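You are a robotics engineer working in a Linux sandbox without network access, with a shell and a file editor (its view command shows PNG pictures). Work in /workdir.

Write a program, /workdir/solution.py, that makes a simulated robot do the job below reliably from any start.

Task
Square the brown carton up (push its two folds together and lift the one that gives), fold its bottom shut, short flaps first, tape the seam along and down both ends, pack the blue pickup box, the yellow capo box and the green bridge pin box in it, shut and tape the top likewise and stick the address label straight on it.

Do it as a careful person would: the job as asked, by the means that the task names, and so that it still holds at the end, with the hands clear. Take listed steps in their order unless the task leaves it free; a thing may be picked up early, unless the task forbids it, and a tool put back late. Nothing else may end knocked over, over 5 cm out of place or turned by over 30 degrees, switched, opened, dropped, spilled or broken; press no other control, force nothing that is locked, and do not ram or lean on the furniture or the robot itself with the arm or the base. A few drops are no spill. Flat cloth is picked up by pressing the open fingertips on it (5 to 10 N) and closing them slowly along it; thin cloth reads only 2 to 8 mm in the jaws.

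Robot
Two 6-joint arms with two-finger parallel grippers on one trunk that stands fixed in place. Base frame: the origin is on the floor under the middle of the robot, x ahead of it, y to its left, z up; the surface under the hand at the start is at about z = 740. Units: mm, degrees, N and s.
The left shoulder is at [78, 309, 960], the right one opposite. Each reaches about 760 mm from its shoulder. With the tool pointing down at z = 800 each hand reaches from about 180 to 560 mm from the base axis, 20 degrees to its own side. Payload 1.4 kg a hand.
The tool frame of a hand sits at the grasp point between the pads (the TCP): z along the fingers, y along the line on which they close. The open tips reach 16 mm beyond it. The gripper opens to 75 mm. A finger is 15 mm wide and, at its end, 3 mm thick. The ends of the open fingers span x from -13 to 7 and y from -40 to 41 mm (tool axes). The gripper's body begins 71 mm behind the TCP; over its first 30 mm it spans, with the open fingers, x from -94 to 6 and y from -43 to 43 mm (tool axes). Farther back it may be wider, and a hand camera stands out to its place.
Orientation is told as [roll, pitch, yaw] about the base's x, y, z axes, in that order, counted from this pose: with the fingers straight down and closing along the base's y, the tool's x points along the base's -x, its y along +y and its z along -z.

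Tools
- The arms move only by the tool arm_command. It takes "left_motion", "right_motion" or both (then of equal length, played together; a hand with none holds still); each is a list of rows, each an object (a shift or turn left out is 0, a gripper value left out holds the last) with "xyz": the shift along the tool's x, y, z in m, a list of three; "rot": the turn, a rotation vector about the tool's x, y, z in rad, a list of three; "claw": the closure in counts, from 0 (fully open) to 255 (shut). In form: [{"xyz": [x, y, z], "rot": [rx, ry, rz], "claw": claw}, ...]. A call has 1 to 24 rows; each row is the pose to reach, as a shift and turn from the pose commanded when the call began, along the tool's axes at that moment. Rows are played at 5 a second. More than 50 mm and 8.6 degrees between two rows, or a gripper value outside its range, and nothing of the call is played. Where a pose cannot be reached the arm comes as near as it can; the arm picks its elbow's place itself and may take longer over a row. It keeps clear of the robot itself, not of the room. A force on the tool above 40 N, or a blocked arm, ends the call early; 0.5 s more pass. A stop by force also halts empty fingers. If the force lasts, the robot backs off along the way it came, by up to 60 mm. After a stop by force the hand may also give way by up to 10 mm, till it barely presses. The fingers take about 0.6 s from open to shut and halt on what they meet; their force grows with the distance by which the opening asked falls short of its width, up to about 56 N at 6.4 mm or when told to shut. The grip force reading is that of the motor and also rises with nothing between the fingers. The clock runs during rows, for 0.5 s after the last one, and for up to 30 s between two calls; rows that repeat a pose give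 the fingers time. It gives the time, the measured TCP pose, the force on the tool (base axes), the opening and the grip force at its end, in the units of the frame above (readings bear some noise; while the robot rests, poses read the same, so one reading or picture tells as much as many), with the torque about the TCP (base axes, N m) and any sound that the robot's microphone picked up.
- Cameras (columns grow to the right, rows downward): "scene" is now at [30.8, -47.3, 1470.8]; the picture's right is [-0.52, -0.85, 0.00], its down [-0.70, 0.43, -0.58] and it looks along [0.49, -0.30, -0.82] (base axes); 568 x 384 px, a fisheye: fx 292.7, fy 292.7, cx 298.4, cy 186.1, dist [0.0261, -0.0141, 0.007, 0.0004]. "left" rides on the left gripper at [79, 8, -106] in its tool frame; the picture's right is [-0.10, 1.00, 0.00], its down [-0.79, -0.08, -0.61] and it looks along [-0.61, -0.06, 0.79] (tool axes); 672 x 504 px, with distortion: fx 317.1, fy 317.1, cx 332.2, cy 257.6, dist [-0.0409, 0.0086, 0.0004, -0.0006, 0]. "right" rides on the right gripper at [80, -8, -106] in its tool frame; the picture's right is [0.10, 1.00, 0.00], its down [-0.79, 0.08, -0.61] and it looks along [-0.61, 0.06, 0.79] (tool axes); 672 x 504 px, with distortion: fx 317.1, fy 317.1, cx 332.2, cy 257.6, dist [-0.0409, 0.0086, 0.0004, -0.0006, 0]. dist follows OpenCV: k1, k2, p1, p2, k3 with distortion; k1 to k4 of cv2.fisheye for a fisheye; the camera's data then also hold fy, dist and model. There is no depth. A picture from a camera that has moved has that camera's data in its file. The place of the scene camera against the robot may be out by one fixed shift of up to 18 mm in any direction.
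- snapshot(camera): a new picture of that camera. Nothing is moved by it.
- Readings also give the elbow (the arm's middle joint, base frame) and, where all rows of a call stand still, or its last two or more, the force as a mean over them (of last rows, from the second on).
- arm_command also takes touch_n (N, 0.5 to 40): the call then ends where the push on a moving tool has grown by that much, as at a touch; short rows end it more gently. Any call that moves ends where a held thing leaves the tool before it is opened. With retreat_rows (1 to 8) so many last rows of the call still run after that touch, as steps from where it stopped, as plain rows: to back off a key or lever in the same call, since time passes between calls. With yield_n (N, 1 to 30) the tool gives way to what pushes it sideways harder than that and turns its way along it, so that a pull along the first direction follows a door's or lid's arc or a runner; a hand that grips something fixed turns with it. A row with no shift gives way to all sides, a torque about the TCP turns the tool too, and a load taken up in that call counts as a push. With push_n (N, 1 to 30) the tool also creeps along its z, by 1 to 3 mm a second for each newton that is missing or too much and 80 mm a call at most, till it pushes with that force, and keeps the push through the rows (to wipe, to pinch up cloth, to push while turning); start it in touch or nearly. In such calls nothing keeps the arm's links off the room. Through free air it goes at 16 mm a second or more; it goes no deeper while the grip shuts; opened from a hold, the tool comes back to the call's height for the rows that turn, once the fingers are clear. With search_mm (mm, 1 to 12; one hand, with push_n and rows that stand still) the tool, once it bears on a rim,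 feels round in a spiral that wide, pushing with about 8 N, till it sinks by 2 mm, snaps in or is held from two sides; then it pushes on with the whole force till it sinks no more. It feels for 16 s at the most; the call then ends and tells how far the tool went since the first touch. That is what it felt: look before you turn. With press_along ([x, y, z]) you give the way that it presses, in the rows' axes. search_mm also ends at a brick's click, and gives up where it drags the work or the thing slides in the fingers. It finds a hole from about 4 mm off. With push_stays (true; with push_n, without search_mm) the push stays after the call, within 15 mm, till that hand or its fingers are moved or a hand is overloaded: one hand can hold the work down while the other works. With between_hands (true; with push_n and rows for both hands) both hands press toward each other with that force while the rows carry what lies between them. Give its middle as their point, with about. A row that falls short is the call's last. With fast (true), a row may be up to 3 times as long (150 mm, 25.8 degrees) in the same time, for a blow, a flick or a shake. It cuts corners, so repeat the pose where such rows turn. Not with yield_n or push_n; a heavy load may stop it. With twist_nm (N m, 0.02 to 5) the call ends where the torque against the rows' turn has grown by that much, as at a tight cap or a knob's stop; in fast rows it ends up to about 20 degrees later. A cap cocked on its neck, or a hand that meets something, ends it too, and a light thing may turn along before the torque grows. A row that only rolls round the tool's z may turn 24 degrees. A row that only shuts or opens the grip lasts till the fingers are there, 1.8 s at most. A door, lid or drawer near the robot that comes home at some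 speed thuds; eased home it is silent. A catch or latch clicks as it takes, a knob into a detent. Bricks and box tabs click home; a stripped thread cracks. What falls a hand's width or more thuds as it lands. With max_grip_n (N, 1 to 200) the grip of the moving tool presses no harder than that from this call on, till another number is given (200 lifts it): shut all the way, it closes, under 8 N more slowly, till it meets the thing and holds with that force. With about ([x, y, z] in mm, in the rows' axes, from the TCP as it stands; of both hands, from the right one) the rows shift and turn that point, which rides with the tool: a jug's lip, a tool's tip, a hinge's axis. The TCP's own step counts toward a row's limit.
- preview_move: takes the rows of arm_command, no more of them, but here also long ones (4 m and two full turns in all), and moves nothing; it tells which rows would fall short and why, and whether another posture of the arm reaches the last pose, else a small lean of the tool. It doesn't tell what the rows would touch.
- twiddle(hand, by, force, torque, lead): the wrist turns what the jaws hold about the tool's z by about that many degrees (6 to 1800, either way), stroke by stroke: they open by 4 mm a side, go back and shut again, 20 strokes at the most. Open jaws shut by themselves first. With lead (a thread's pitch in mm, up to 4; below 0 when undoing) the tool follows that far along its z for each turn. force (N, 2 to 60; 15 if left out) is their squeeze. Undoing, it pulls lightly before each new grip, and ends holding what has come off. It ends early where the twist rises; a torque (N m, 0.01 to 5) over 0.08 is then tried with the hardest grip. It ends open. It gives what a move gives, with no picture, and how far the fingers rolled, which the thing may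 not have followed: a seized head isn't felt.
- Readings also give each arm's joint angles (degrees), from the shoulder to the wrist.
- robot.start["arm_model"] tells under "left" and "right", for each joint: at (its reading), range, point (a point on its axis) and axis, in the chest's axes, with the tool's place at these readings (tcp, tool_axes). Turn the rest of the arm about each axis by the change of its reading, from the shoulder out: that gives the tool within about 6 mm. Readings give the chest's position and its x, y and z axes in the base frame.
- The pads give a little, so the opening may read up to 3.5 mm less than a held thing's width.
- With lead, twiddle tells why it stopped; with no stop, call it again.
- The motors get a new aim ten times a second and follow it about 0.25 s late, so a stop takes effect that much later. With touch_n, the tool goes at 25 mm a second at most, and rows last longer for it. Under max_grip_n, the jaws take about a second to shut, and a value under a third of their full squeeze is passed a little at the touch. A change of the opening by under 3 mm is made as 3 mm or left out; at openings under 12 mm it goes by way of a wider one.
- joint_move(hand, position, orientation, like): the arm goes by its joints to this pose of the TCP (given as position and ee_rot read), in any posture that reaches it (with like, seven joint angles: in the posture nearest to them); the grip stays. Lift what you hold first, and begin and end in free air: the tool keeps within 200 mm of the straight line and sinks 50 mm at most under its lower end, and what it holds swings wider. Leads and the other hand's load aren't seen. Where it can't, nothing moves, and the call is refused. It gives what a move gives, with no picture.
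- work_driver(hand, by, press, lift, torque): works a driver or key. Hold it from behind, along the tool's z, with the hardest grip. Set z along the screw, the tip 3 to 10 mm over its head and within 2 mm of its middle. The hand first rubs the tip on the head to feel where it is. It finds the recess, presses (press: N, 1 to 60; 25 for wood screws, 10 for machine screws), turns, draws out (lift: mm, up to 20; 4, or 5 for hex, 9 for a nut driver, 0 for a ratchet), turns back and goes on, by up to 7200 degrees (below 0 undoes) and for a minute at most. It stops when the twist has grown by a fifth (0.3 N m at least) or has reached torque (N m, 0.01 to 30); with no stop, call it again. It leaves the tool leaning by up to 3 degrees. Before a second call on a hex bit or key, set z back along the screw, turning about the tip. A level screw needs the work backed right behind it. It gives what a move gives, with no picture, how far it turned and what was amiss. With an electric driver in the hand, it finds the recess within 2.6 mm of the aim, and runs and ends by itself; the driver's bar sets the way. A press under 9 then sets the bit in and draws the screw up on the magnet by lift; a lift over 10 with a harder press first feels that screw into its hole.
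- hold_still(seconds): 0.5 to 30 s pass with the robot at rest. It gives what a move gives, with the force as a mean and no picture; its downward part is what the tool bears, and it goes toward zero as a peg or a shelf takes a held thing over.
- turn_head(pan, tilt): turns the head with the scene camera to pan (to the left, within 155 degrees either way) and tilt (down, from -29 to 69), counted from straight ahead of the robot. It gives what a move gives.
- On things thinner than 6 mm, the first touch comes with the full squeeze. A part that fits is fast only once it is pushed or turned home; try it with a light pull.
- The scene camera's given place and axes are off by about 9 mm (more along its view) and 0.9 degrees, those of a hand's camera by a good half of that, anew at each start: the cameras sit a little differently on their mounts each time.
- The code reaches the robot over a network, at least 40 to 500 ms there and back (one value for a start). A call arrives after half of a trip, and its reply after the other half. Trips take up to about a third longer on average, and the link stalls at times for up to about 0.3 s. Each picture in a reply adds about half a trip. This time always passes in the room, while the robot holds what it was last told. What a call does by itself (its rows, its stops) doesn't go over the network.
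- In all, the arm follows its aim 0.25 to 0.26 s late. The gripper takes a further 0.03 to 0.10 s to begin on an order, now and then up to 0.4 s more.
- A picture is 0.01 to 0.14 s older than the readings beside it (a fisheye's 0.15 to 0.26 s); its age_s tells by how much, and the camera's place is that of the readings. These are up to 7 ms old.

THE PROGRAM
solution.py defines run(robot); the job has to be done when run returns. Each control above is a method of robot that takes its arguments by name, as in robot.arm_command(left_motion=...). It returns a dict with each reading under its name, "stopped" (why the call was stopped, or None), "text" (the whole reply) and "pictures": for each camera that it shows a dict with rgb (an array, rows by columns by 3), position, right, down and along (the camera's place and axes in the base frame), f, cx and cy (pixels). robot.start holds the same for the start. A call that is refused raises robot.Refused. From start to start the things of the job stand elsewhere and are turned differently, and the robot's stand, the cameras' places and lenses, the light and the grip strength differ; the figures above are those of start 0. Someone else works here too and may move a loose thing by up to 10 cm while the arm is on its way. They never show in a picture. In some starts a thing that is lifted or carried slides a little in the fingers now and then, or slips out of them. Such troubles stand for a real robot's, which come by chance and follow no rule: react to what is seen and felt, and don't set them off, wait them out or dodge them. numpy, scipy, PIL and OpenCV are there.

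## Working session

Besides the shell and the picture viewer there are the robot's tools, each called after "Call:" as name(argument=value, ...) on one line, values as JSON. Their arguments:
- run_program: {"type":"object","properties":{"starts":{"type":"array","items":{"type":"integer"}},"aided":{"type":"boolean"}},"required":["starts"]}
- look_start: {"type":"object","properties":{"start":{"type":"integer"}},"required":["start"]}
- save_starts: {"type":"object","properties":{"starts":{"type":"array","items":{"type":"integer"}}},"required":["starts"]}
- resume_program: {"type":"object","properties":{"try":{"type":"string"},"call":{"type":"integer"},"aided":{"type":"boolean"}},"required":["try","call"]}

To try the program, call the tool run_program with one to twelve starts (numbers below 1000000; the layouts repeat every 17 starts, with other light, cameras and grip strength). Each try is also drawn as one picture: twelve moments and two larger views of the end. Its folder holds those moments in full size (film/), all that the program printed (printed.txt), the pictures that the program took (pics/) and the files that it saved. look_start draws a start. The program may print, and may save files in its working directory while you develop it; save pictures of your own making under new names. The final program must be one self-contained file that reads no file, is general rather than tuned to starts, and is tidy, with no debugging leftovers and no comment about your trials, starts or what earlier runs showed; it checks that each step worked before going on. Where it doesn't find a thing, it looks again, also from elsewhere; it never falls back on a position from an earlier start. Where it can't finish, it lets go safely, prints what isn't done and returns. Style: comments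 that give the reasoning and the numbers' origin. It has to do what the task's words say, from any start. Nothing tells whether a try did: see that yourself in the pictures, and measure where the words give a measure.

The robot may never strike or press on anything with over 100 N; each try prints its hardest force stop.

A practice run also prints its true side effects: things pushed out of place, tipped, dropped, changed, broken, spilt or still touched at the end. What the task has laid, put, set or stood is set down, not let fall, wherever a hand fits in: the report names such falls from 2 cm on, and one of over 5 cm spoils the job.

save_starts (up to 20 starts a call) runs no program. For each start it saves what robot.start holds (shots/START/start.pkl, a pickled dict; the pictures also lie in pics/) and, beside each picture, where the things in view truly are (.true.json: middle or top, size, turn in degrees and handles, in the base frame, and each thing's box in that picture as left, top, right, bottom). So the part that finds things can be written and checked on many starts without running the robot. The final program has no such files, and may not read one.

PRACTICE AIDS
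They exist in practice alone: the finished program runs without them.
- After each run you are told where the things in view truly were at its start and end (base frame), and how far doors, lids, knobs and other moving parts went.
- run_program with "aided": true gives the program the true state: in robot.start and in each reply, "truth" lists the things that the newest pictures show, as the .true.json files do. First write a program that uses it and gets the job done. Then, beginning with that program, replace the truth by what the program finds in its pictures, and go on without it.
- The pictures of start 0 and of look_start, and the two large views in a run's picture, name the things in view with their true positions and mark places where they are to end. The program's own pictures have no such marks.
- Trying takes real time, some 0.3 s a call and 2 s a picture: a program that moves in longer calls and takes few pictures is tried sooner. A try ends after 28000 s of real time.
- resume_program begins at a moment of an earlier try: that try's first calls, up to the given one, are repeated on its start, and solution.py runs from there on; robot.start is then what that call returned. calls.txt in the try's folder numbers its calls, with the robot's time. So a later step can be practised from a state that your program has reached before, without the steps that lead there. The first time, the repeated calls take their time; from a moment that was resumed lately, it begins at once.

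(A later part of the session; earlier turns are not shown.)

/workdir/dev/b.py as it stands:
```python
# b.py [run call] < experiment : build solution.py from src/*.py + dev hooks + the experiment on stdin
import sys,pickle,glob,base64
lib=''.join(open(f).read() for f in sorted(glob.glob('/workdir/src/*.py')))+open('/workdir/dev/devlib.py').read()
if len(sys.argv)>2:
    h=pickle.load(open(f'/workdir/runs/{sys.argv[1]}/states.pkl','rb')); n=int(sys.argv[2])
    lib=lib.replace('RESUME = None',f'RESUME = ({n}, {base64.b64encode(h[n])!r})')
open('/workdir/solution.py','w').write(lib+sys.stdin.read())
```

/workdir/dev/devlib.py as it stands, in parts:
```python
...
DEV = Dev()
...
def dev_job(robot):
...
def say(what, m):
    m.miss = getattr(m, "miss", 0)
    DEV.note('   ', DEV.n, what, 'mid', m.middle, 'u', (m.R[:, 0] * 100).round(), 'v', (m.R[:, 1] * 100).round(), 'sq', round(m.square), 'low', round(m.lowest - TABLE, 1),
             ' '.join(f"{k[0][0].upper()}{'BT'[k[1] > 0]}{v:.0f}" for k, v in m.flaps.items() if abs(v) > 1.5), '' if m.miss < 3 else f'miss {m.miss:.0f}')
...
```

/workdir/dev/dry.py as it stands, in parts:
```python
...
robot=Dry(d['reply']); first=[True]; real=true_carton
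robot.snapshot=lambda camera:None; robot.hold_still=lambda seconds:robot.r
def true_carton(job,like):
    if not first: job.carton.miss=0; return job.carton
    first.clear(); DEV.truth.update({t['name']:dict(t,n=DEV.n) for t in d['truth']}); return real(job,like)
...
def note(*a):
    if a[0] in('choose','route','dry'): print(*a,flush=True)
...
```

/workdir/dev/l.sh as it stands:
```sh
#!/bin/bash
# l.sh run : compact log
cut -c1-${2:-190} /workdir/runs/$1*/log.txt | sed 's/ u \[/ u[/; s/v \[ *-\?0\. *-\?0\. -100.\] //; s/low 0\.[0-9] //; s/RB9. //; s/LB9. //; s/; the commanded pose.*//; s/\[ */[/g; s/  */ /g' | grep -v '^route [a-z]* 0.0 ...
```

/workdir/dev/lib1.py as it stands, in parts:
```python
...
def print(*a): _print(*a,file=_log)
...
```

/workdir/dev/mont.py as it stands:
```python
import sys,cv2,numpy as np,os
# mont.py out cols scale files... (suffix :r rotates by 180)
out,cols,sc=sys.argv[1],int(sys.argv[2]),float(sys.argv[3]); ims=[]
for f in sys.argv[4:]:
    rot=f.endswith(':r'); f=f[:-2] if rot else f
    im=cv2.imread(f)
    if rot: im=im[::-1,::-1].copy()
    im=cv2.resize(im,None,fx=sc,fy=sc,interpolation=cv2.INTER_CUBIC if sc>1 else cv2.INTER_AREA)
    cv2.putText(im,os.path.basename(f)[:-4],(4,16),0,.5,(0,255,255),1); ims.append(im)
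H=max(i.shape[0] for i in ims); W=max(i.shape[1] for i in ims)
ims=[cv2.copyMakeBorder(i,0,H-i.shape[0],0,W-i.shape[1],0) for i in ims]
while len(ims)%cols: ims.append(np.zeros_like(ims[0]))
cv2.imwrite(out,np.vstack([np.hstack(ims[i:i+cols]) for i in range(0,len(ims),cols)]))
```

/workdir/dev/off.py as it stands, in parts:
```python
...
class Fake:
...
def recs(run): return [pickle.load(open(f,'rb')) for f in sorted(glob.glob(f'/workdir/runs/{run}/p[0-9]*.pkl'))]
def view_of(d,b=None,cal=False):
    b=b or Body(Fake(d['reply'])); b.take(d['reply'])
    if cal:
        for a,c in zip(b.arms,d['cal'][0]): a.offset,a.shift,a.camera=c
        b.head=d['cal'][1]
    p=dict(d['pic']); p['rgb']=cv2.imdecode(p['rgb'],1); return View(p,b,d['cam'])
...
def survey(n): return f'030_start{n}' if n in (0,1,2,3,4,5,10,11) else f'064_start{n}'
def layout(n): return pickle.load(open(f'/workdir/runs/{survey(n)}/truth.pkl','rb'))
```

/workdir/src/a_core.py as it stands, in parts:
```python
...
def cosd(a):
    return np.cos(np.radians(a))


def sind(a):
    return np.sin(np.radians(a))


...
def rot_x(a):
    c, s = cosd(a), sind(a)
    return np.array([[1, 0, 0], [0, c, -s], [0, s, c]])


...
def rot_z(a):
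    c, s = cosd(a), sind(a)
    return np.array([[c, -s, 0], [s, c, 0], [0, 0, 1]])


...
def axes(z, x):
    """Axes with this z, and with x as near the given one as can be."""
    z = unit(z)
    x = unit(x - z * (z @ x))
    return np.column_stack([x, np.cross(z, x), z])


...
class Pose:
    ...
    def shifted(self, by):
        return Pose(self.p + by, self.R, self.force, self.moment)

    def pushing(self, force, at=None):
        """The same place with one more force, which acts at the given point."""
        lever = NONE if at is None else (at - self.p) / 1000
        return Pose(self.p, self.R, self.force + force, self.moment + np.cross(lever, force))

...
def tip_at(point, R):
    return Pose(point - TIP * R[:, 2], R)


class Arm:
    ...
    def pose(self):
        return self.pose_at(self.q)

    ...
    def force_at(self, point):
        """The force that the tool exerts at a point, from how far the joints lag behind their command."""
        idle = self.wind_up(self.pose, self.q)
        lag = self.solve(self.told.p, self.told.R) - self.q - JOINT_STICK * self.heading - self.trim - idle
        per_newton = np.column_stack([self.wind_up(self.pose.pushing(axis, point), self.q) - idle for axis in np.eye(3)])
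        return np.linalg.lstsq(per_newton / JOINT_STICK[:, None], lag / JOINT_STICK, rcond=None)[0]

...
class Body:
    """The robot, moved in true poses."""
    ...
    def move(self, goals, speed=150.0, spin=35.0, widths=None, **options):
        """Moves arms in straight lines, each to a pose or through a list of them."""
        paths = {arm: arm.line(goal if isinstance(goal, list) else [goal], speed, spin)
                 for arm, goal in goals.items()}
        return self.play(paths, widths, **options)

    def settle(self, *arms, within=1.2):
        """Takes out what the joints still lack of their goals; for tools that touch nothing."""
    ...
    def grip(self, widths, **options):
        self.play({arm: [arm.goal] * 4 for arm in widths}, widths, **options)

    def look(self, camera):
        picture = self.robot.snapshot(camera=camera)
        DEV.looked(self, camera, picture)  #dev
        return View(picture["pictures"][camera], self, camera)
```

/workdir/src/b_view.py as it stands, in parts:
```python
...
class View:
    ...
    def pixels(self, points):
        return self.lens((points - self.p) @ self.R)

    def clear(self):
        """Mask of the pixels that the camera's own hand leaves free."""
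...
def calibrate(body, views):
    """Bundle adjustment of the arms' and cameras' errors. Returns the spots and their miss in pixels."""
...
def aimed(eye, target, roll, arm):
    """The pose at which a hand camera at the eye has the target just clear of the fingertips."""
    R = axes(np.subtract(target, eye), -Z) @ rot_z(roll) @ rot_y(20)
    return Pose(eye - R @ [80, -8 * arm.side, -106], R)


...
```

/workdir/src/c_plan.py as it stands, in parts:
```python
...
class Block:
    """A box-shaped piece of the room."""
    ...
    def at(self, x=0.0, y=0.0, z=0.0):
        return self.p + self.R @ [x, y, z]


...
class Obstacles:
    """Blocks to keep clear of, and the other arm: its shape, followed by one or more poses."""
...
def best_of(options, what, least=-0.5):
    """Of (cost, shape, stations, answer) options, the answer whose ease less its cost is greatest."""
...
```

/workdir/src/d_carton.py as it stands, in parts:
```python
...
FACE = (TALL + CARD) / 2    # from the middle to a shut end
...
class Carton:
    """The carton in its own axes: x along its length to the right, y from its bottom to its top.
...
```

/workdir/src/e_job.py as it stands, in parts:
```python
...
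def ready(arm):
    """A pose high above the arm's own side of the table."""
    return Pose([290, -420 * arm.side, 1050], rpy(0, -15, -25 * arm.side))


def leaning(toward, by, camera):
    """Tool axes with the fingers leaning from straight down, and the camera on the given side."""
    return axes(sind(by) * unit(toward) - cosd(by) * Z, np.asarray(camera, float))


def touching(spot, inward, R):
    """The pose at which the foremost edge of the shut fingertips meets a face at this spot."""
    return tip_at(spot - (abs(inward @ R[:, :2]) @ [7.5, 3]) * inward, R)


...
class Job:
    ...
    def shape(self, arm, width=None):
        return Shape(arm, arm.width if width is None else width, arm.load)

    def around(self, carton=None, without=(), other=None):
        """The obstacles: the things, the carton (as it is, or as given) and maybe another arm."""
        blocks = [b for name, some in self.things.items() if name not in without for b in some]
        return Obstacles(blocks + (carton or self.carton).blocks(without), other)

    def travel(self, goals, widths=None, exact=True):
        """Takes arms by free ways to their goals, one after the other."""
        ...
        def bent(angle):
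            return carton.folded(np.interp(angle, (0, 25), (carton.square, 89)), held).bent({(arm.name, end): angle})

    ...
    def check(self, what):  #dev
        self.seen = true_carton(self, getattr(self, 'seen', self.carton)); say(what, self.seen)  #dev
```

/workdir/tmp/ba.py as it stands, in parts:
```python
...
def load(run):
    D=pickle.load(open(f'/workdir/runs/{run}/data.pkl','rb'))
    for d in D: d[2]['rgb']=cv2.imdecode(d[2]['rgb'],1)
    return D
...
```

View /workdir/tmp/m.jpg

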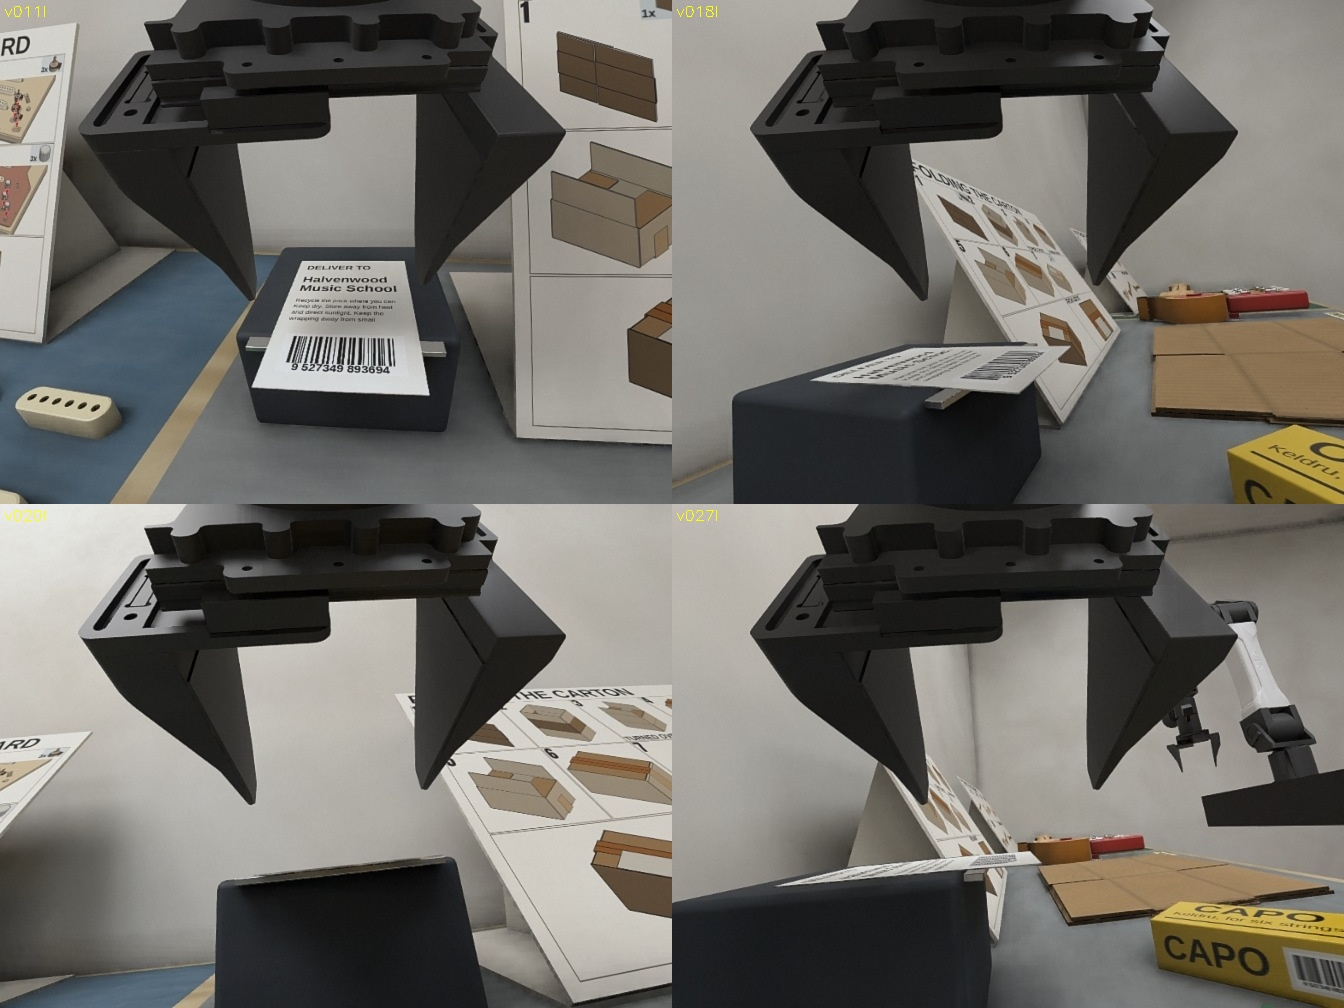

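```bash
cd /workdir; cat > tmp/e86.py <<'EOF'
def run(robot):
    job = dev_job(robot); DEV.quiet=True; b=job.body; L,R=b.arms
    job.travel({R:ready(R)},exact=False)
    c=job.carton = true_carton(job, Carton([498,-152,866],rot_z(-58)@rot_x(-90),88).bent({(s,-1):90 for s in Carton.SIDES})); say('c',c)
    for n in ('blue pickup box','yellow capo box','green bridge pin box'): DEV.note(n,job.things[n][0].p)
    label=Block([584,97,815],rot_z(-85),[76,114,0])
    def lab(what,cams=('scene',)):
        for cam in cams: b.look(cam)
        t=DEV.truth['address label']; DEV.note(DEV.n,what,{k:v for k,v in t.items() if k!='name'},'L',L.pose.p+16*L.pose.R[:,2],L.width,'F',L.force_at(L.pose.p), 'R',R.pose.p+16*R.pose.R[:,2],R.force_at(R.pose.p))
    def grasp(depth,dip,flip): return tip_at(label.at(y=-57+depth),axes(cosd(dip)*label.R[:,1]-sind(dip)*Z,flip*label.R[:,0]))
    way=c.way; top=c.middle+FACE*Z
    def lay(s,up,dip,flip): return tip_at(top+s*way+up*Z,axes(-cosd(dip)*way-sind(dip)*Z,flip*np.cross(Z,way)))
    sh=job.shape(L,30); ar=job.around(without=['label feeder'])
    dip,flip=best_of([(abs(dip-12)/50,sh,[(grasp(d,dip,flip),ar) for d in (14,-40,-100)]+[(lay(43,u,28,flip),Obstacles([])) for u in (5,60)],(dip,flip)) for dip in (12,20,28) for flip in (1,-1)],'label')
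    job.travel({L:grasp(-25,dip,flip)},{L:26}); lab('before',('left',))
    b.move({L:grasp(14,dip,flip)},speed=40); b.settle(L); b.grip({L:0}); lab('pinched',('left',))
    for d,u in ((0,4),(-30,12),(-90,30)):
        b.move({L:grasp(d,dip,flip).shifted(u*Z)},speed=30); lab(f'pull {d}',('left',))
    job.travel({L:lay(43,110,10,flip)}); 
    side=aimed(top+np.cross(way,Z)*-150+60*Z-40*way,top+20*Z,0,R)
    def wipe(s,w,up,f,lean=15): return touching(top+s*way+w*np.cross(way,Z)+up*Z,-Z,leaning(way,lean,-way)).pushing(-f*Z)
    job.travel({R:wipe(-120,0,70,0)},{R:0}); lab('above',('left','right','scene'))
    for up,dp in ((70,15),(45,20),(25,24),(10,27)):
        b.move({L:lay(43,up,dp,flip)},speed=25); b.settle(L); lab(f'lay {up}',('left','right'))
    b.move({R:[wipe(-40,0,40,0),wipe(-40,0,5,0)]},speed=60); b.move({R:[wipe(-40,0,0,0),wipe(-40,0,0,6)]},speed=20); lab('pressed',('left',))
    b.move({R:wipe(0,0,0,6)},speed=20); lab('wiped',('left',))
    b.move({L:lay(43,14,27,flip)},widths={L:12}); b.grip({L:12}); lab('opened',('left',))
    b.move({L:lay(80,16,27,flip)},speed=20); lab('back',('left',))
    b.move({L:lay(130,60,27,flip)},speed=50); b.move({R:wipe(55,0,0,6)},speed=20); lab('wiped',('left',))
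    b.move({R:wipe(0,0,70,0)}); lab('up',('left','right'))
    job.travel({L:ready(L),R:ready(R)},exact=False); lab('end'); job.check('end')
EOF
sed -i 's/^robot.snapshot=lambda camera:None;/robot.snapshot=lambda camera:None;/' dev/dry.py; dev/dry.py 078_start11 290 < tmp/e86.py | grep -v '^route.*0.0'
```

```text
Traceback (most recent call last):
  File "/workdir/dev/dry.py", line 19, in <module>
    try: run(robot); print('dry ok', robot.rows/5,'s')
         ~~~^^^^^^^
  File "<string>", line 1582, in run
  File "<string>", line 914, in travel
  File "<string>", line 904, in around
AttributeError: 'NoneType' object has no attribute 'blocks'
```

```bash
cd /workdir; python - <<'EOF'
s=open('tmp/e86.py').read()
a="    job.travel({R:ready(R)},exact=False)\n"
s=s.replace(a,"",1).replace("say('c',c)\n","say('c',c)\n"+a,1)
open('tmp/e86.py','w').write(s)
EOF
dev/dry.py 078_start11 290 < tmp/e86.py | grep -v '^route.*0.0'
```

```text
choose label 1.0 1.0 [12, -1] 
route right -83.8 58 [ 13. -88.] [154, 138, 124, 110, 88, 66, 46, 31, 16, 3, -12, -18, -32, -52, -66, -70, -61, -44, -23, -24, -19, -8, 1, -8, -28, -48, -46, -37, -28, -16, -10, -4, 1, 2, 2, 1, 0, -1, 0, 4, -5, -28, -42, -48, -7, -9, -9, -7, -5, -3, -1, 1, 3, -10, -24, -38, -52, -65]
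TROUBLE no free way for the right arm
```

```bash
cd /workdir; python - <<'EOF'
s=open('tmp/e86.py').read()
old=s[s.index("    def wipe("):s.index("    job.travel({R:wipe")]
new='''    def wiping(s,w,up,f,lean,head,spin): return touching(top+s*way+w*np.cross(way,Z)+up*Z,-Z,leaning(rot_z(head)@way,lean,-way)@rot_z(spin)).pushing(-f*Z)
    sh=job.shape(R,0); ar=job.around(other=(job.shape(L,30),lay(43,10,27,flip),lay(43,110,10,flip)))
    how=best_of([(abs(h[0]-25)/100+abs(h[1])/200,sh,[(wiping(s,0,u,f,*h),ar) for s,u,f in ((-120,70,0),(-40,0,6),(0,0,6))],h) for h in itertools.product((15,25,35,45),range(-90,31,30),range(-180,180,45))],'wipe')
    def wipe(*a): return wiping(*a,*how)
'''
open('tmp/e86.py','w').write(s.replace(old,new))
EOF
dev/dry.py 078_start11 290 < tmp/e86.py | grep -v '^route.*0.0'
```

```text
choose label 1.0 1.0 [12, -1] 
choose wipe 0.91 0.51 [35, -60, -135] 
dry ok 44.2 s
```

Call:
resume_program(try="078_start11", call=290, aided=true)

```text
start 11: the program ran to its end; ended at 569 s after 73 calls; force stops 0; side effects: none; picture: runs/086_start11/film.png
truly, at the start (base frame, mm): brown carton middle [386.0, -157.0, 742.0], turned -86.0 degrees; blue pickup box middle [261.0, 81.0, 758.0], turned 111.0 degrees; brown carton inside top [342.0, -160.0, 818.0], turned -86.0 degrees; yellow capo box middle [411.0, 72.0, 754.0], turned 136.0 degrees; green bridge pin box middle [453.0, 190.0, 753.0], turned 128.0 degrees; address label middle [584.0, 97.0, 815.0], turned -85.0 degrees; knurled brass nut middle [256.0, 400.0, 756.0], turned -90.0 degrees; chrome dome knob middle [310.0, 410.0, 749.0], turned -90.0 degrees; knurled brass nut middle [256.0, 350.0, 756.0], turned -90.0 degrees; new potentiometer middle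 [363.0, 417.0, 758.0], turned -90.0 degrees; chrome dome knob middle [310.0, 350.0, 749.0], turned -90.0 degrees; nut rail middle [256.0, 350.0, 747.0], turned -90.0 degrees; brown carton left bottom flap middle [299.0, -128.0, 748.0], turned to 0.0 degrees (shut 90.0, open 0.0); brown carton front bottom flap middle [298.0, -163.0, 742.0], turned to 0.0 degrees (shut 90.0, open 0.0); new potentiometer middle [363.0, 349.0, 758.0], turned -90.0 degrees; knurled brass nut middle [256.0, 300.0, 756.0], turned -90.0 degrees
truly, at the end (base frame, mm): brown carton middle [342.0, -203.0, 866.0], turned -53.0 degrees; blue pickup box middle [261.0, 81.0, 758.0], turned 111.0 degrees; brown carton inside top [403.0, -157.0, 911.0], turned -53.0 degrees; yellow capo box middle [411.0, 72.0, 754.0], turned 136.0 degrees; green bridge pin box middle [453.0, 190.0, 753.0], turned 128.0 degrees; address label middle [398.0, -153.0, 919.0], turned -142.0 degrees; brown carton front bottom flap middle [372.0, -180.0, 917.0], turned to 90.3 degrees (shut 90.0, open 0.0); brown carton right bottom flap middle [451.0, -218.0, 909.0], turned to 95.8 degrees (shut 90.0, open 0.0); chrome dome knob middle [310.0, 410.0, 749.0], turned -90.0 degrees; brown carton right wall middle [472.0, -249.0, 866.0], turned to 87.4 degrees (shut 90.0, open 0.0); chrome dome knob middle [310.0, 350.0, 749.0], turned -90.0 degrees; new potentiometer middle [363.0, 417.0, 758.0], turned -90.0 degrees; nut rail middle [256.0, 350.0, 747.0], turned -90.0 degrees; new potentiometer middle [363.0, 349.0, 758.0], turned -90.0 degrees; chrome dome knob middle [310.0, 290.0, 749.0], turned -90.0 degrees; red tape gun middle [421.0, -513.0, 769.0], turned 19.0 degrees
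truly, parts that move: brown carton left bottom flap turns from 90 (shut) to 0 (open) degrees: 0 at the start, 0 to 96.2 on the way, 96.1 at the end; brown carton front bottom flap turns from 90 (shut) to 0 (open) degrees: 0 at the start, 0 to 90.4 on the way, 90.3 at the end; brown carton front top flap turns from 90 (shut) to 0 (open) degrees: 0.8 at the start, -0.5 to 0.8 on the way, -0.3 at the end; brown carton back bottom flap turns from 90 (shut) to 0 (open) degrees: 90.4 at the start, 90.3 to 90.4 on the way, 90.3 at the end; brown carton left top flap turns from 90 (shut) to 0 (open) degrees: 1 at the start, 0.9 to 1 on the way, 0.9 at the end; brown carton left wall turns from 90 (shut) to 0 (open) degrees: 87.4 at the start, 87.4 to 87.4 on the way, 87.4 at the end; brown carton back wall turns from 90 (shut) to 0 (open) degrees: 92.6 at the start, 92.6 to 92.6 on the way, 92.6 at the end; brown carton right wall turns from 90 (shut) to 0 (open) degrees: 87.4 at the start, 87.4 to 87.4 on the way, 87.4 at the end
```

```bash
cd /workdir; dev/l.sh 086 260 | sed "s/'//g; s/foot_top_z/z/"; ls runs/086_start11/v*.jpg | tr '\n' ' ' | sed 's/runs.086_start11.//g'; python dev/mont.py tmp/m.jpg 4 0.5 runs/086_start11/v*[lr].jpg
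```

```text
 291 c mid [442. -211.3 865.8] u[61. -80. -1.] v [-1. 0. -100.] sq 88 low -1.1 FB90 BB90 
blue pickup box [261. 81. 758.]
yellow capo box [411. 72. 754.]
green bridge pin box [453. 190. 753.]
choose label 1.0 1.0 [12, -1] 
294 before {centre: [584.0, 97.0, 815.0], size: [76.0, 114.0, 0.0], yaw: -85.0, tilt: 0, z: [814.0, 816.0], n: 294} L [501.1 89.7 815.1] 26.0 F [0.9 0. 0.6] R [293.7 -421.6 1034.6] [-0. 0. 0.]
301 pinched {centre: [585.0, 97.0, 819.0], size: [76.0, 114.0, 0.0], yaw: -85.0, tilt: 0, z: [815.0, 823.0], n: 301} L [542.2 91.6 818.4] 0.4 F [0.9 0. -0.8] R [294.1 -421.5 1035.1] [-0. -0.1 -0.2]
303 pull 0 {centre: [572.0, 99.0, 819.0], size: [76.0, 114.0, 0.0], yaw: -85.0, tilt: 0, z: [815.0, 823.0], n: 303} L [528.7 93.5 818.5] 0.4 F [-1.6 -0.2 -0.4] R [294.2 -421.5 1035.2] [-0.1 -0. -0.2]
305 pull -30 {centre: [541.0, 97.0, 821.0], size: [76.0, 114.0, 0.0], yaw: -85.0, tilt: 6, z: [815.0, 828.0], n: 305} L [497.9 91.2 823.1] 0.4 F [-1. -0.3 0.6] R [294.3 -421.6 1035.3] [-0. -0. -0.3]
307 pull -90 {centre: [477.0, 92.0, 823.0], size: [76.0, 114.0, 0.0], yaw: -85.0, tilt: 28, z: [799.0, 847.0], n: 307} L [438.5 86.6 841.9] 0.4 F [-2.1 -0.3 0.7] R [294.4 -421.6 1035.4] [-0. -0.1 -0.4]
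choose wipe 0.91 0.51 [35, -60, -135] 
318 above {centre: [438.0, -202.0, 1009.0], size: [76.0, 114.0, 0.0], yaw: -143.0, tilt: 27, z: [986.0, 1031.0], n: 318} L [416. -177.6 1029.4] 0.4 F [1.4 -1.4 -0.4] R [515.4 -306.8 992.8] [-0.2 -0. -0.1]
326 lay 70 {centre: [437.0, -201.0, 967.0], size: [76.0, 114.0, 0.0], yaw: -143.0, tilt: 31, z: [941.0, 993.0], n: 326} L [415.7 -177.4 990.9] 0.4 F [1.7 -1.7 -0.4] R [515.9 -306.9 993.6] [-0. -0. -0.2]
332 lay 45 {centre: [437.0, -203.0, 943.0], size: [76.0, 114.0, 0.0], yaw: -143.0, tilt: 28, z: [918.0, 968.0], n: 332} L [416.2 -177.2 962.6] 0.4 F [-0.3 0.2 0.2] R [516.2 -306.6 994.1] [-0.4 -0.1 -0. ]
337 lay 25 {centre: [439.0, -206.0, 934.0], size: [76.0, 114.0, 0.0], yaw: -143.0, tilt: 16, z: [918.0, 950.0], n: 337} L [416.2 -177.8 943.7] 0.4 F [0.4 -0.4 -0.2] R [516.3 -306.6 994.5] [-0.2 -0.1 -0.1]
342 lay 10 {centre: [440.0, -208.0, 928.0], size: [76.0, 114.0, 0.0], yaw: -143.0, tilt: 0, z: [919.0, 937.0], n: 342} L [415.7 -178.1 929.1] 0.4 F [-0.3 0.5 0.2] R [516.4 -306.7 994.8] [-0.3 -0.1 -0.1]
345 pressed {centre: [439.0, -208.0, 927.0], size: [76.0, 114.0, 0.0], yaw: -143.0, tilt: 0, z: [918.0, 937.0], n: 345} L [415.5 -178.5 928.9] 0.4 F [-0.4 0.6 0.3] R [466.9 -244.4 922.6] [-0.4 0.1 -5.6]
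347 wiped {centre: [440.0, -208.0, 927.0], size: [76.0, 114.0, 0.0], yaw: -143.0, tilt: 0, z: [918.0, 936.0], n: 347} L [415.6 -178.4 928.9] 0.4 F [-0.5 0.7 0.3] R [459.9 -231.2 923.3] [-1.5 4.9 -6.8]
350 opened {centre: [439.0, -205.0, 924.0], size: [76.0, 114.0, 0.0], yaw: -143.0, tilt: 0, z: [918.0, 930.0], n: 350} L [415.1 -177.9 928.9] 12.4 F [-0.3 0.5 0.2] R [458.9 -229.5 923. ] [-1.8 4.2 -6.2]
352 back {centre: [438.0, -204.0, 919.0], size: [76.0, 114.0, 0.0], yaw: -143.0, tilt: 0, z: [918.0, 919.0], n: 352} L [394.2 -147.2 929.9] 12.4 F [-0.2 -0. 0.7] R [458.6 -228.8 923.2] [-1.9 4. -6.2]
355 wiped {centre: [399.0, -153.0, 919.0], size: [76.0, 114.0, 0.0], yaw: -142.0, tilt: 0, z: [918.0, 919.0], n: 355} L [362.6 -109.7 976.5] 12.4 F [0.3 -0.1 0.3] R [419.9 -177.8 923.6] [-0.8 3.2 -6.8]
358 up {centre: [398.0, -153.0, 919.0], size: [76.0, 114.0, 0.0], yaw: -142.0, tilt: 0, z: [918.0, 919.0], n: 358} L [362.4 -109.4 976.5] 12.4 F [0.5 -0.2 0.3] R [442.7 -210.3 993. ] [-1.1 -1. 0.8]
362 end {centre: [398.0, -153.0, 919.0], size: [76.0, 114.0, 0.0], yaw: -142.0, tilt: 0, z: [918.0, 919.0], n: 362} L [291.9 419.6 1034.6] 12.4 F [-0.1 0.2 0.2] R [292.8 -422. 1034.2] [0.1 0.2 0.2]
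 363 end mid [405.1 -159.5 865.7] u[60. -80. 0.] sq 87 low -0.3 FB90 BB90 
v291s.jpg v294l.jpg v301l.jpg v303l.jpg v305l.jpg v307l.jpg v316l.jpg v317r.jpg v318s.jpg v325l.jpg v326r.jpg v331l.jpg v332r.jpg v336l.jpg v337r.jpg v341l.jpg v342r.jpg v345l.jpg v347l.jpg v350l.jpg v352l.jpg v355l.jpg v357l.jpg v358r.jpg v362s.jpg v363s.jpg 
```

View /workdir/tmp/m.jpg

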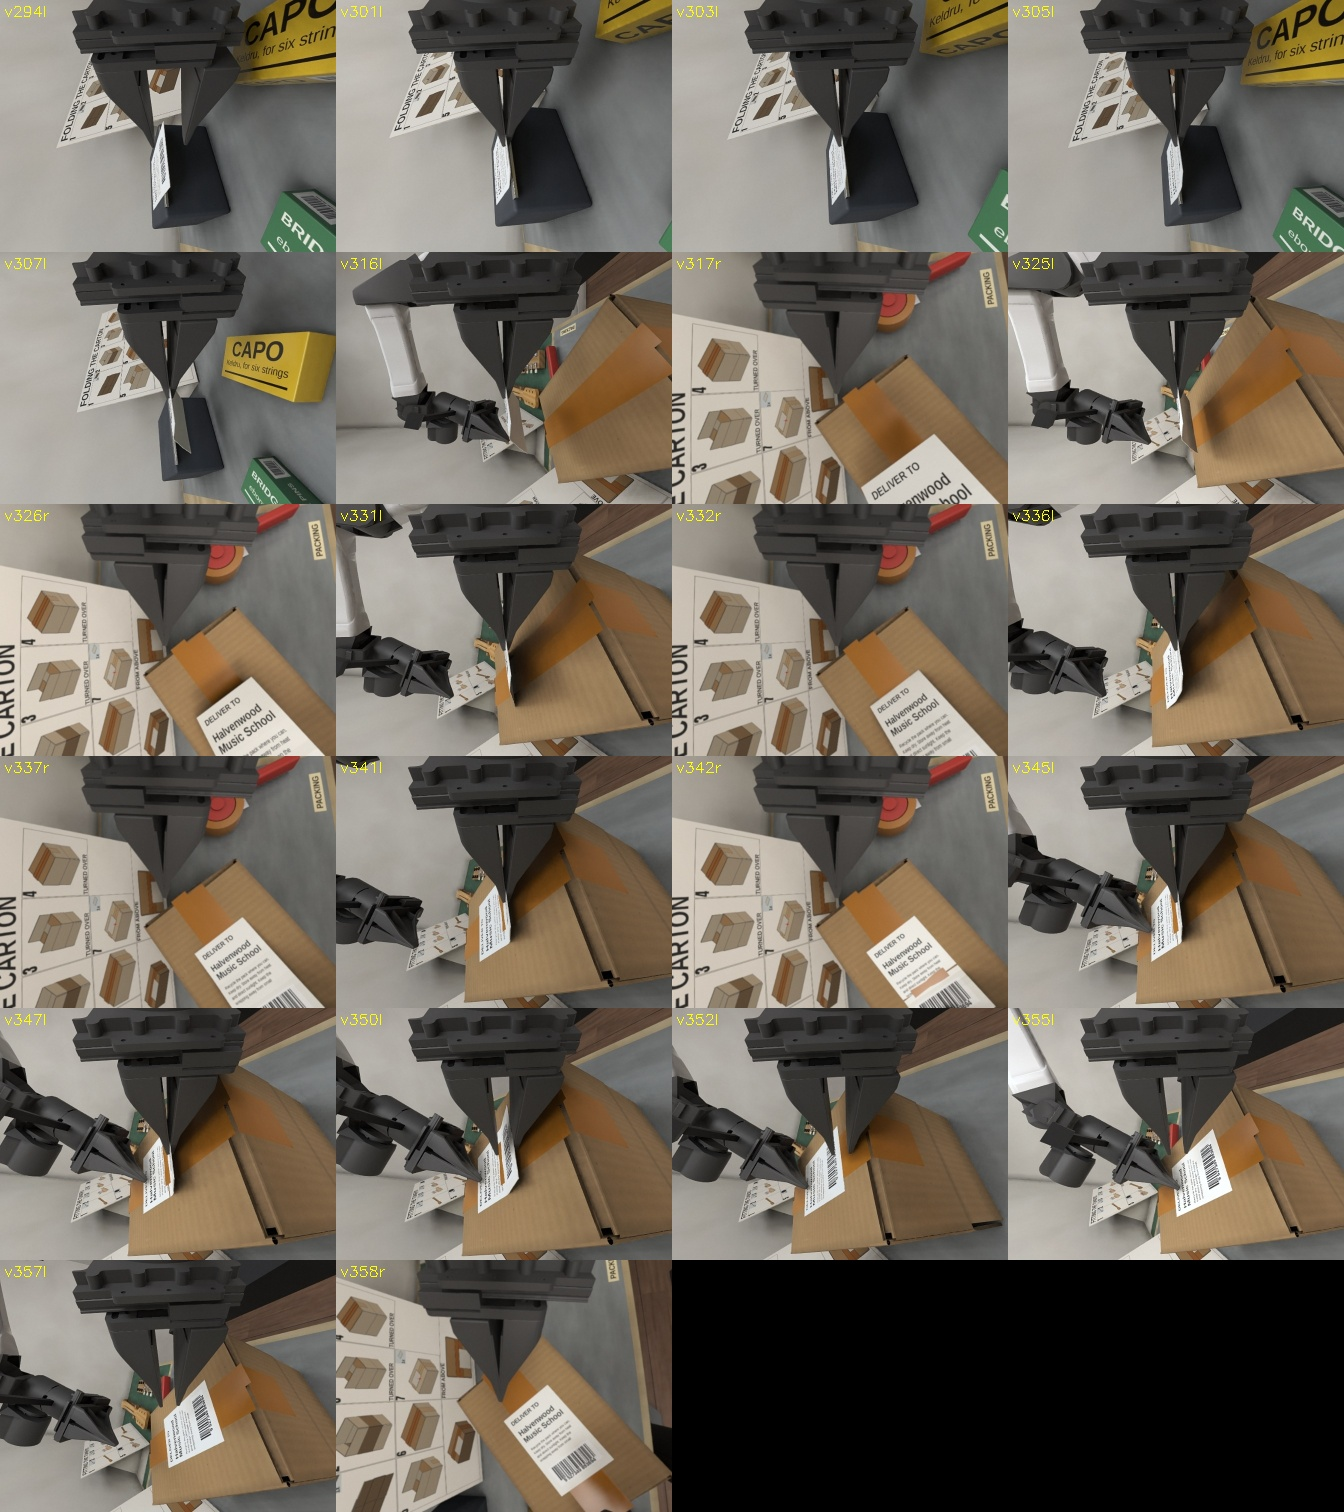

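```bash
cd /workdir; cp tmp/e86.py tmp/label_exp.py
for n in 0 1 2 3 4 5 10 11; do ls runs/030_start$n/v*s.jpg | head -3 | tr '\n' ' '; echo; done | head -2; python dev/mont.py tmp/m.jpg 3 0.8 $(for n in 0 1 2 3 4 5 6 7 8 9 10 11; do ls runs/0[36][04]_start$n/v*s.jpg | head -1; done)
```

```text
runs/030_start0/v003s.jpg runs/030_start0/v043s.jpg 
runs/030_start1/v003s.jpg runs/030_start1/v043s.jpg 
```

View /workdir/tmp/m.jpg

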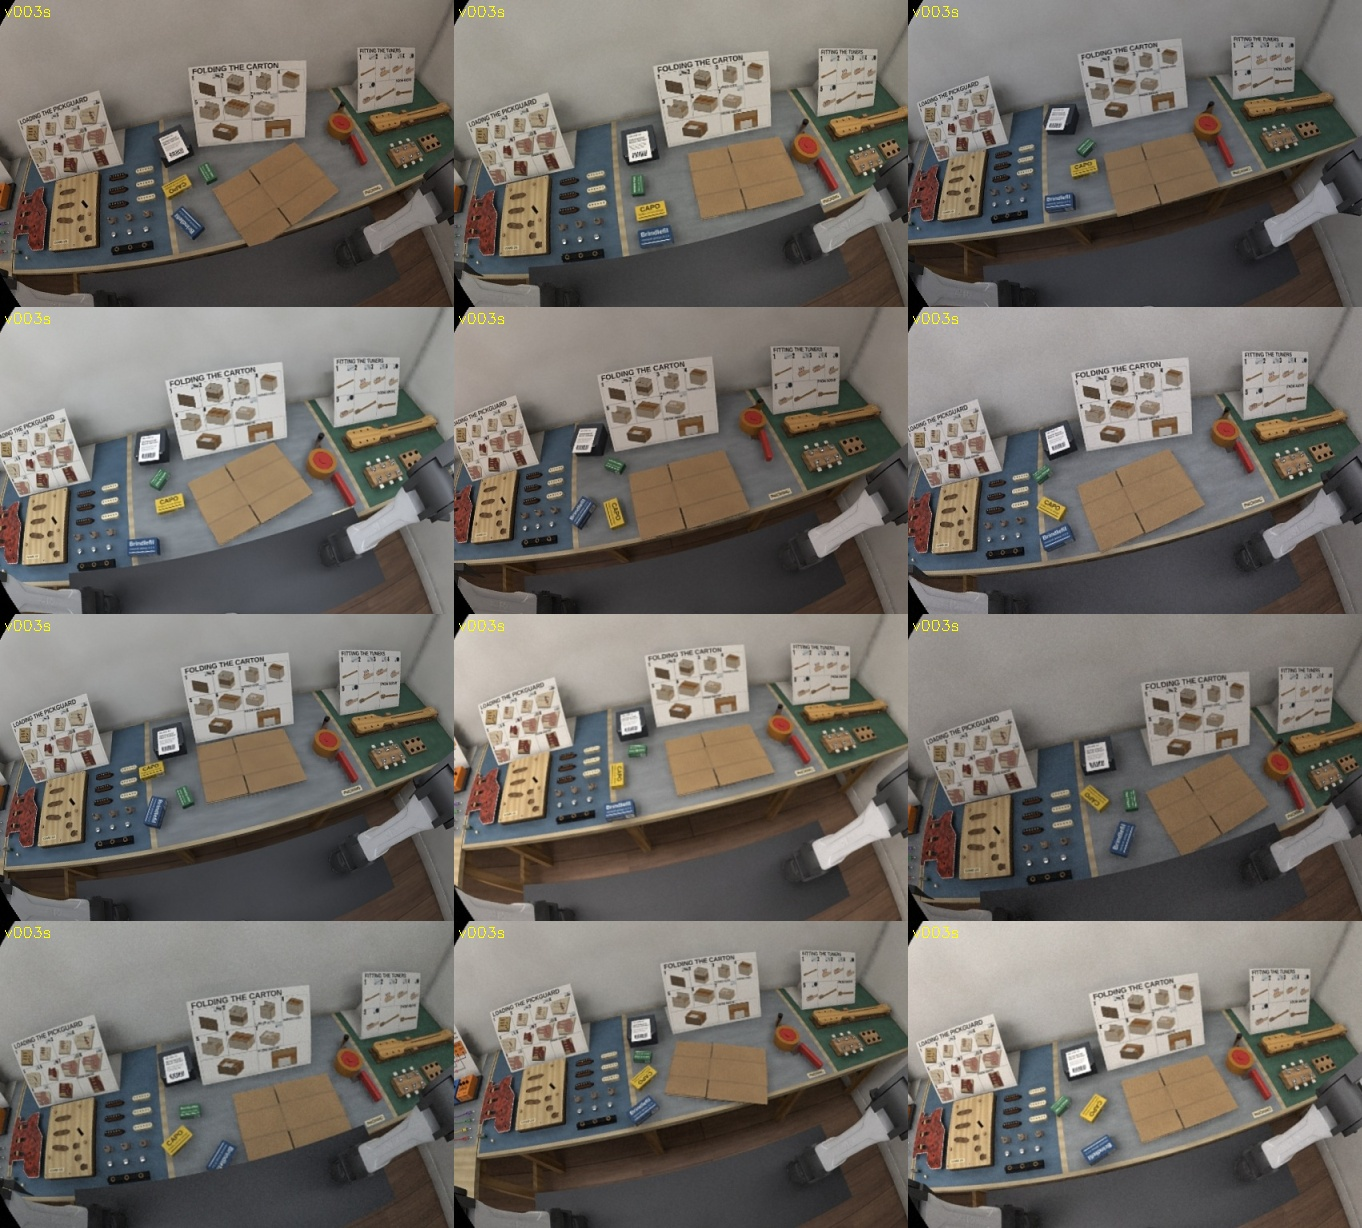

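```bash
cd /workdir; cat > tmp/cal_all.py <<'EOF'
from off import *
import sys
DEV.note=lambda *a:None
out={}
for n in range(int(sys.argv[1]),17,2):
    rs=recs(survey(n)); b=Body(Fake(rs[0]['reply'])); views=[view_of(d,b) for d in rs]
    t=time.time(); spots,miss=calibrate(b,views)
    out[n]=dict(cal=([(a.offset,a.shift,a.camera) for a in b.arms],b.head),poses=[(v.p,v.R) for v in views],spots=spots)
    print(n,len(rs),[d['cam'][0] for d in rs if d['cam']=='scene'],round(miss,2),len(spots),round(time.time()-t,1),flush=True)
pickle.dump(out,open(f'/workdir/tmp/cal{sys.argv[1]}.pkl','wb'))
EOF
export OMP_NUM_THREADS=1 OPENBLAS_NUM_THREADS=1; (dev/py tmp/cal_all.py 0 > tmp/o1 & dev/py tmp/cal_all.py 1 > tmp/o2; wait); cat tmp/o1 tmp/o2; dev/py - <<'EOF'
from off import *
T=layout(3); print([k for k in T]); print(T['carton leaflet'],T['brown carton'],T['red tape gun'],T['label feeder'])
rs=recs(survey(3)); print(rs[0]['pic'].keys(), rs[0]['reply'].keys())
for d in rs:
    if d['cam']=='scene': print(d['reply']['head pan, tilt'],d['pic']['position'])
EOF
```

```text
0 20 ['s', 's'] 0.26 911 5.7
2 20 ['s', 's'] 0.27 1013 5.3
4 20 ['s', 's'] 0.25 866 5.7
6 20 ['s', 's'] 0.25 1006 5.9
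8 20 ['s', 's'] 0.25 925 7.5
10 20 ['s', 's'] 0.28 962 6.2
12 20 ['s', 's'] 0.25 939 5.7
14 20 ['s', 's'] 0.25 921 5.5
16 20 ['s', 's'] 0.26 864 5.3
1 20 ['s', 's'] 0.28 972 6.7
3 20 ['s', 's'] 0.25 685 4.9
5 20 ['s', 's'] 0.26 875 5.5
7 20 ['s', 's'] 0.25 1036 6.6
9 20 ['s', 's'] 0.26 1095 7.4
11 20 ['s', 's'] 0.24 875 5.2
13 20 ['s', 's'] 0.25 948 5.9
15 20 ['s', 's'] 0.24 974 5.8
['brown carton', 'blue pickup box', 'brown carton inside', 'yellow capo box', 'green bridge pin box', 'address label', 'brown carton left wall', 'brown carton left bottom flap', 'brown carton front bottom flap', 'brown carton left top flap', 'brown carton front top flap', 'brown carton back wall', 'brown carton back bottom flap', 'brown carton back top flap', 'new potentiometer', 'cream coil cover', 'chrome dome knob', 'nut rail', 'bass side tuner', 'tuner block', 'red tape gun', 'bare single coil', 'knurled brass nut', 'treble side tuner', 'label feeder', 'brown carton right bottom flap', 'brown carton right wall', 'brown carton right top flap']Traceback (most recent call last):
  File "<stdin>", line 2, in <module>
KeyError: 'carton leaflet'
```

```bash
cd /workdir; cat >> dev/off.py <<'EOF'
_cal={}
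def surveyed(n):
    """body and calibrated survey views of layout n"""
    if not _cal: [_cal.update(pickle.load(open(f'/workdir/tmp/cal{k}.pkl','rb'))) for k in (0,1)]
    rs=recs(survey(n)); b=Body(Fake(rs[0]['reply'])); views=[view_of(dict(d,cal=_cal[n]['cal']),b,True) for d in rs]
    for v,(p,R) in zip(views,_cal[n]['poses']): v.p,v.R=p,R
    return b,views,_cal[n]['spots']
EOF
cat > tmp/col.py <<'EOF'
from off import *
np.set_printoptions(precision=2)
acc={}
for n in range(17):
    b,views,spots=surveyed(n); T=layout(n)
    def top(name,dz=None,frac=.7):
        t=T[name]; g=np.array(list(itertools.product(np.linspace(-frac,frac,9),repeat=2)))*np.array(t['size'][:2])/2
        return np.array(t['centre'])+np.c_[g,np.full(len(g),t['size'][2]/2)]@rot_z(t['yaw']).T
    g=T['red tape gun']; ring=lambda r:np.array([g['centre']+rot_z(g['yaw'])@[39+r*cosd(a),10+r*sind(a),26] for a in range(0,360,15)])
    c=T['brown carton']; P={k.split()[0]:top(k) for k in ('blue pickup box','yellow capo box','green bridge pin box','address label')}
    P['card']=top('brown carton',frac=.9); P['red']=ring(25); P['roll']=ring(45)
    P['mat']=np.array([c['centre']+rot_z(c['yaw'])@[-135,y,-2] for y in range(-60,100,10)])
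    line=[]
    for v in views:
        im=v.rgb.astype(float); lg=np.log(cv2.blur(im,(3,3))+4); ab=np.stack([lg[...,0]-lg[...,1],lg[...,2]-lg[...,1]],-1); free=v.clear()>0
        s=ab[free&(im[...,1]>40)&(im.max(2)<250)][::7]; m=np.zeros(2)
        for r in (.3,.15,.1,.1): m=np.median(s[np.linalg.norm(s-m,axis=1)<r],0)
        line.append((v.name[0],*m.round(2)))
        for k,p in P.items():
            px=v.pixels(p).round().astype(int); ok=(px>=0).all(1)&(px<im.shape[1::-1]).all(1)&((p-v.p)@v.R[:,2]>0.5*np.linalg.norm(p-v.p,axis=1))
            if ok.all() and free[px[:,1],px[:,0]].all(): acc.setdefault((k,v.name=='scene'),[]).append([*(np.median(ab[px[:,1],px[:,0]],0)-m),np.median(im[px[:,1],px[:,0],1])])
    if n in (0,7,8): print(n,[f'{c}{a:.2f},{bb:.2f}' for c,a,bb in line])
for k,a in sorted(acc.items()): print(k,len(a),*np.percentile(a,[5,50,95],axis=0).T)
EOF
dev/py tmp/col.py
```

```text
0 ['s0.06,-0.06', 'l0.05,-0.06', 'l0.05,-0.07', 'l0.05,-0.07', 'l0.05,-0.07', 'l0.04,-0.05', 'l0.04,-0.06', 'l0.05,-0.07', 'l0.05,-0.07', 'l0.05,-0.07', 'r0.03,-0.05', 'r0.03,-0.05', 'r0.02,-0.04', 'r0.02,-0.05', 'r0.02,-0.04', 'r0.03,-0.05', 'r0.02,-0.04', 'r0.02,-0.05', 'r0.03,-0.05', 's0.06,-0.06']Traceback (most recent call last):
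  File "/workdir/tmp/col.py", line 9, in <module>
    g=T['red tape gun']; ring=lambda r:np.array([g['centre']+rot_z(g['yaw'])@[39+r*cosd(a),10+r*sind(a),26] for a in range(0,360,15)])
      ~^^^^^^^^^^^^^^^^
KeyError: 'red tape gun'
```

```bash
cd /workdir; sed -i "s/g=T\['red tape gun'\]/g=T.get('red tape gun',dict(centre=[0,0,0],yaw=0))/" tmp/col.py; dev/py tmp/col.py | tail -18; dev/py - <<'EOF'
from off import *
import json
for n in range(17):
    T=layout(n)
    for f in glob.glob(f'/workdir/shots/{n}/pics/*.true.json'):
        j=json.load(open(f)); j=j if isinstance(j,list) else j.get('things',j)
        for t in j: T.setdefault(t['name'],t)
    print(n,[k for k in ('carton leaflet','red tape gun','label feeder','address label') if k not in T], T.get('carton leaflet',{}).get('centre'),T.get('carton leaflet',{}).get('yaw'))
    pickle.dump(T,open(f'/workdir/runs/{survey(n)}/truth.pkl','wb'))
EOF
```

```text
7 ['s0.04,-0.05', 'l0.00,-0.05', 'l0.00,-0.05', 'l0.01,-0.06', 'l0.01,-0.06', 'l-0.03,-0.02', 'l-0.01,-0.05', 'l0.00,-0.05', 'l0.01,-0.05', 'l0.00,-0.05', 'r0.04,-0.06', 'r0.04,-0.05', 'r0.04,-0.06', 'r0.04,-0.06', 'r0.01,-0.03', 'r0.04,-0.05', 'r0.04,-0.05', 'r0.04,-0.06', 'r0.04,-0.06', 's0.04,-0.05']
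8 ['s0.03,-0.03', 'l0.02,-0.02', 'l0.02,-0.02', 'l0.02,-0.02', 'l0.02,-0.02', 'l0.01,-0.01', 'l0.01,-0.01', 'l0.01,-0.01', 'l0.02,-0.02', 'l0.02,-0.02', 'r-0.07,0.02', 'r-0.07,0.02', 'r-0.07,0.02', 'r-0.08,0.02', 'r-0.11,0.05', 'r-0.08,0.02', 'r-0.09,0.04', 'r-0.08,0.02', 'r-0.07,0.02', 's0.03,-0.03']
('address', False) 169 [-0.04 -0.01  0.  ] [0.01 0.02 0.06] [188.4 219.  255. ]
('address', True) 34 [-0.02 -0.01 -0.  ] [0.02 0.02 0.03] [173.   196.   229.05]
('blue', False) 74 [-0.25 -0.18 -0.07] [0.13 0.23 0.29] [ 74.65  98.5  143.7 ]
('blue', True) 34 [-0.26 -0.21 -0.18] [0.22 0.24 0.28] [ 73.65  98.5  123.05]
('card', False) 81 [0.17 0.18 0.21] [-0.31 -0.28 -0.27] [109. 129. 154.]
('card', True) 34 [0.18 0.19 0.2 ] [-0.28 -0.27 -0.27] [ 97.  117.  134.7]
('green', False) 204 [-0.38 -0.29 -0.22] [-0.24 -0.19 -0.14] [ 96.15 123.   156.85]
('green', True) 34 [-0.35 -0.31 -0.27] [-0.21 -0.19 -0.16] [ 93.25 112.5  138.7 ]
('mat', False) 137 [-0.05 -0.04 -0.  ] [0.   0.04 0.04] [106.  129.  152.1]
('mat', True) 34 [-0.05 -0.04 -0.03] [0.03 0.04 0.05] [ 92.8  111.5  134.88]
('red', False) 101 [0.6  0.87 1.02] [-0.22 -0.12 -0.07] [53.5 69.  97.5]
('red', True) 34 [0.58 1.   1.05] [-0.19 -0.13 -0.03] [41.5  53.   60.85]
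('roll', False) 79 [0.29 0.36 0.4 ] [-0.67 -0.42 -0.18] [ 82.5 108.5 130. ]
('roll', True) 34 [0.22 0.39 0.43] [-0.63 -0.51 -0.14] [ 67.23  92.   107.57]
('yellow', False) 149 [0.08 0.14 0.18] [-0.95 -0.83 -0.69] [139.4 173.  213.2]
('yellow', True) 34 [0.14 0.15 0.16] [-0.9  -0.86 -0.83] [120.65 152.5  176.  ]
0 [] [657.0, -208.0, 873.0] -99.0
1 [] [641.0, -260.0, 873.0] -90.0
2 ['carton leaflet', 'label feeder'] None None
3 ['carton leaflet'] None None
4 ['carton leaflet', 'red tape gun', 'label feeder'] None None
5 ['carton leaflet', 'label feeder'] None None
6 ['carton leaflet', 'label feeder'] None None
7 ['carton leaflet', 'label feeder'] None None
8 [] [621.0, -376.0, 873.0] -91.0
9 [] [581.0, -211.0, 873.0] -91.0
10 ['carton leaflet', 'label feeder'] None None
11 ['carton leaflet'] None None
12 ['carton leaflet', 'label feeder'] None None
13 ['carton leaflet', 'label feeder'] None None
14 ['label feeder'] [698.0, -261.0, 873.0] -98.0
15 ['carton leaflet', 'label feeder'] None None
16 ['carton leaflet', 'label feeder'] None None
```

```bash
cd /workdir; ls runs/051_start3/v*.jpg runs/030_start5/v*l.jpg| tr '\n' ' '; python dev/mont.py tmp/m.jpg 2 1.0 $(ls runs/030_start5/v*l.jpg | sed -n '2p;5p') $(ls runs/030_start5/v*r.jpg | sed -n '1p') $(ls runs/051_start3/v*r.jpg | sed -n '1p')
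```

```text
runs/030_start5/v005l.jpg runs/030_start5/v007l.jpg runs/030_start5/v009l.jpg runs/030_start5/v011l.jpg runs/030_start5/v013l.jpg runs/030_start5/v015l.jpg runs/030_start5/v017l.jpg runs/030_start5/v019l.jpg runs/030_start5/v021l.jpg runs/051_start3/v003r.jpg runs/051_start3/v006r.jpg runs/051_start3/v009r.jpg runs/051_start3/v013r.jpg runs/051_start3/v017r.jpg runs/051_start3/v020r.jpg runs/051_start3/v023r.jpg runs/051_start3/v026r.jpg runs/051_start3/v029r.jpg runs/051_start3/v032r.jpg 
```

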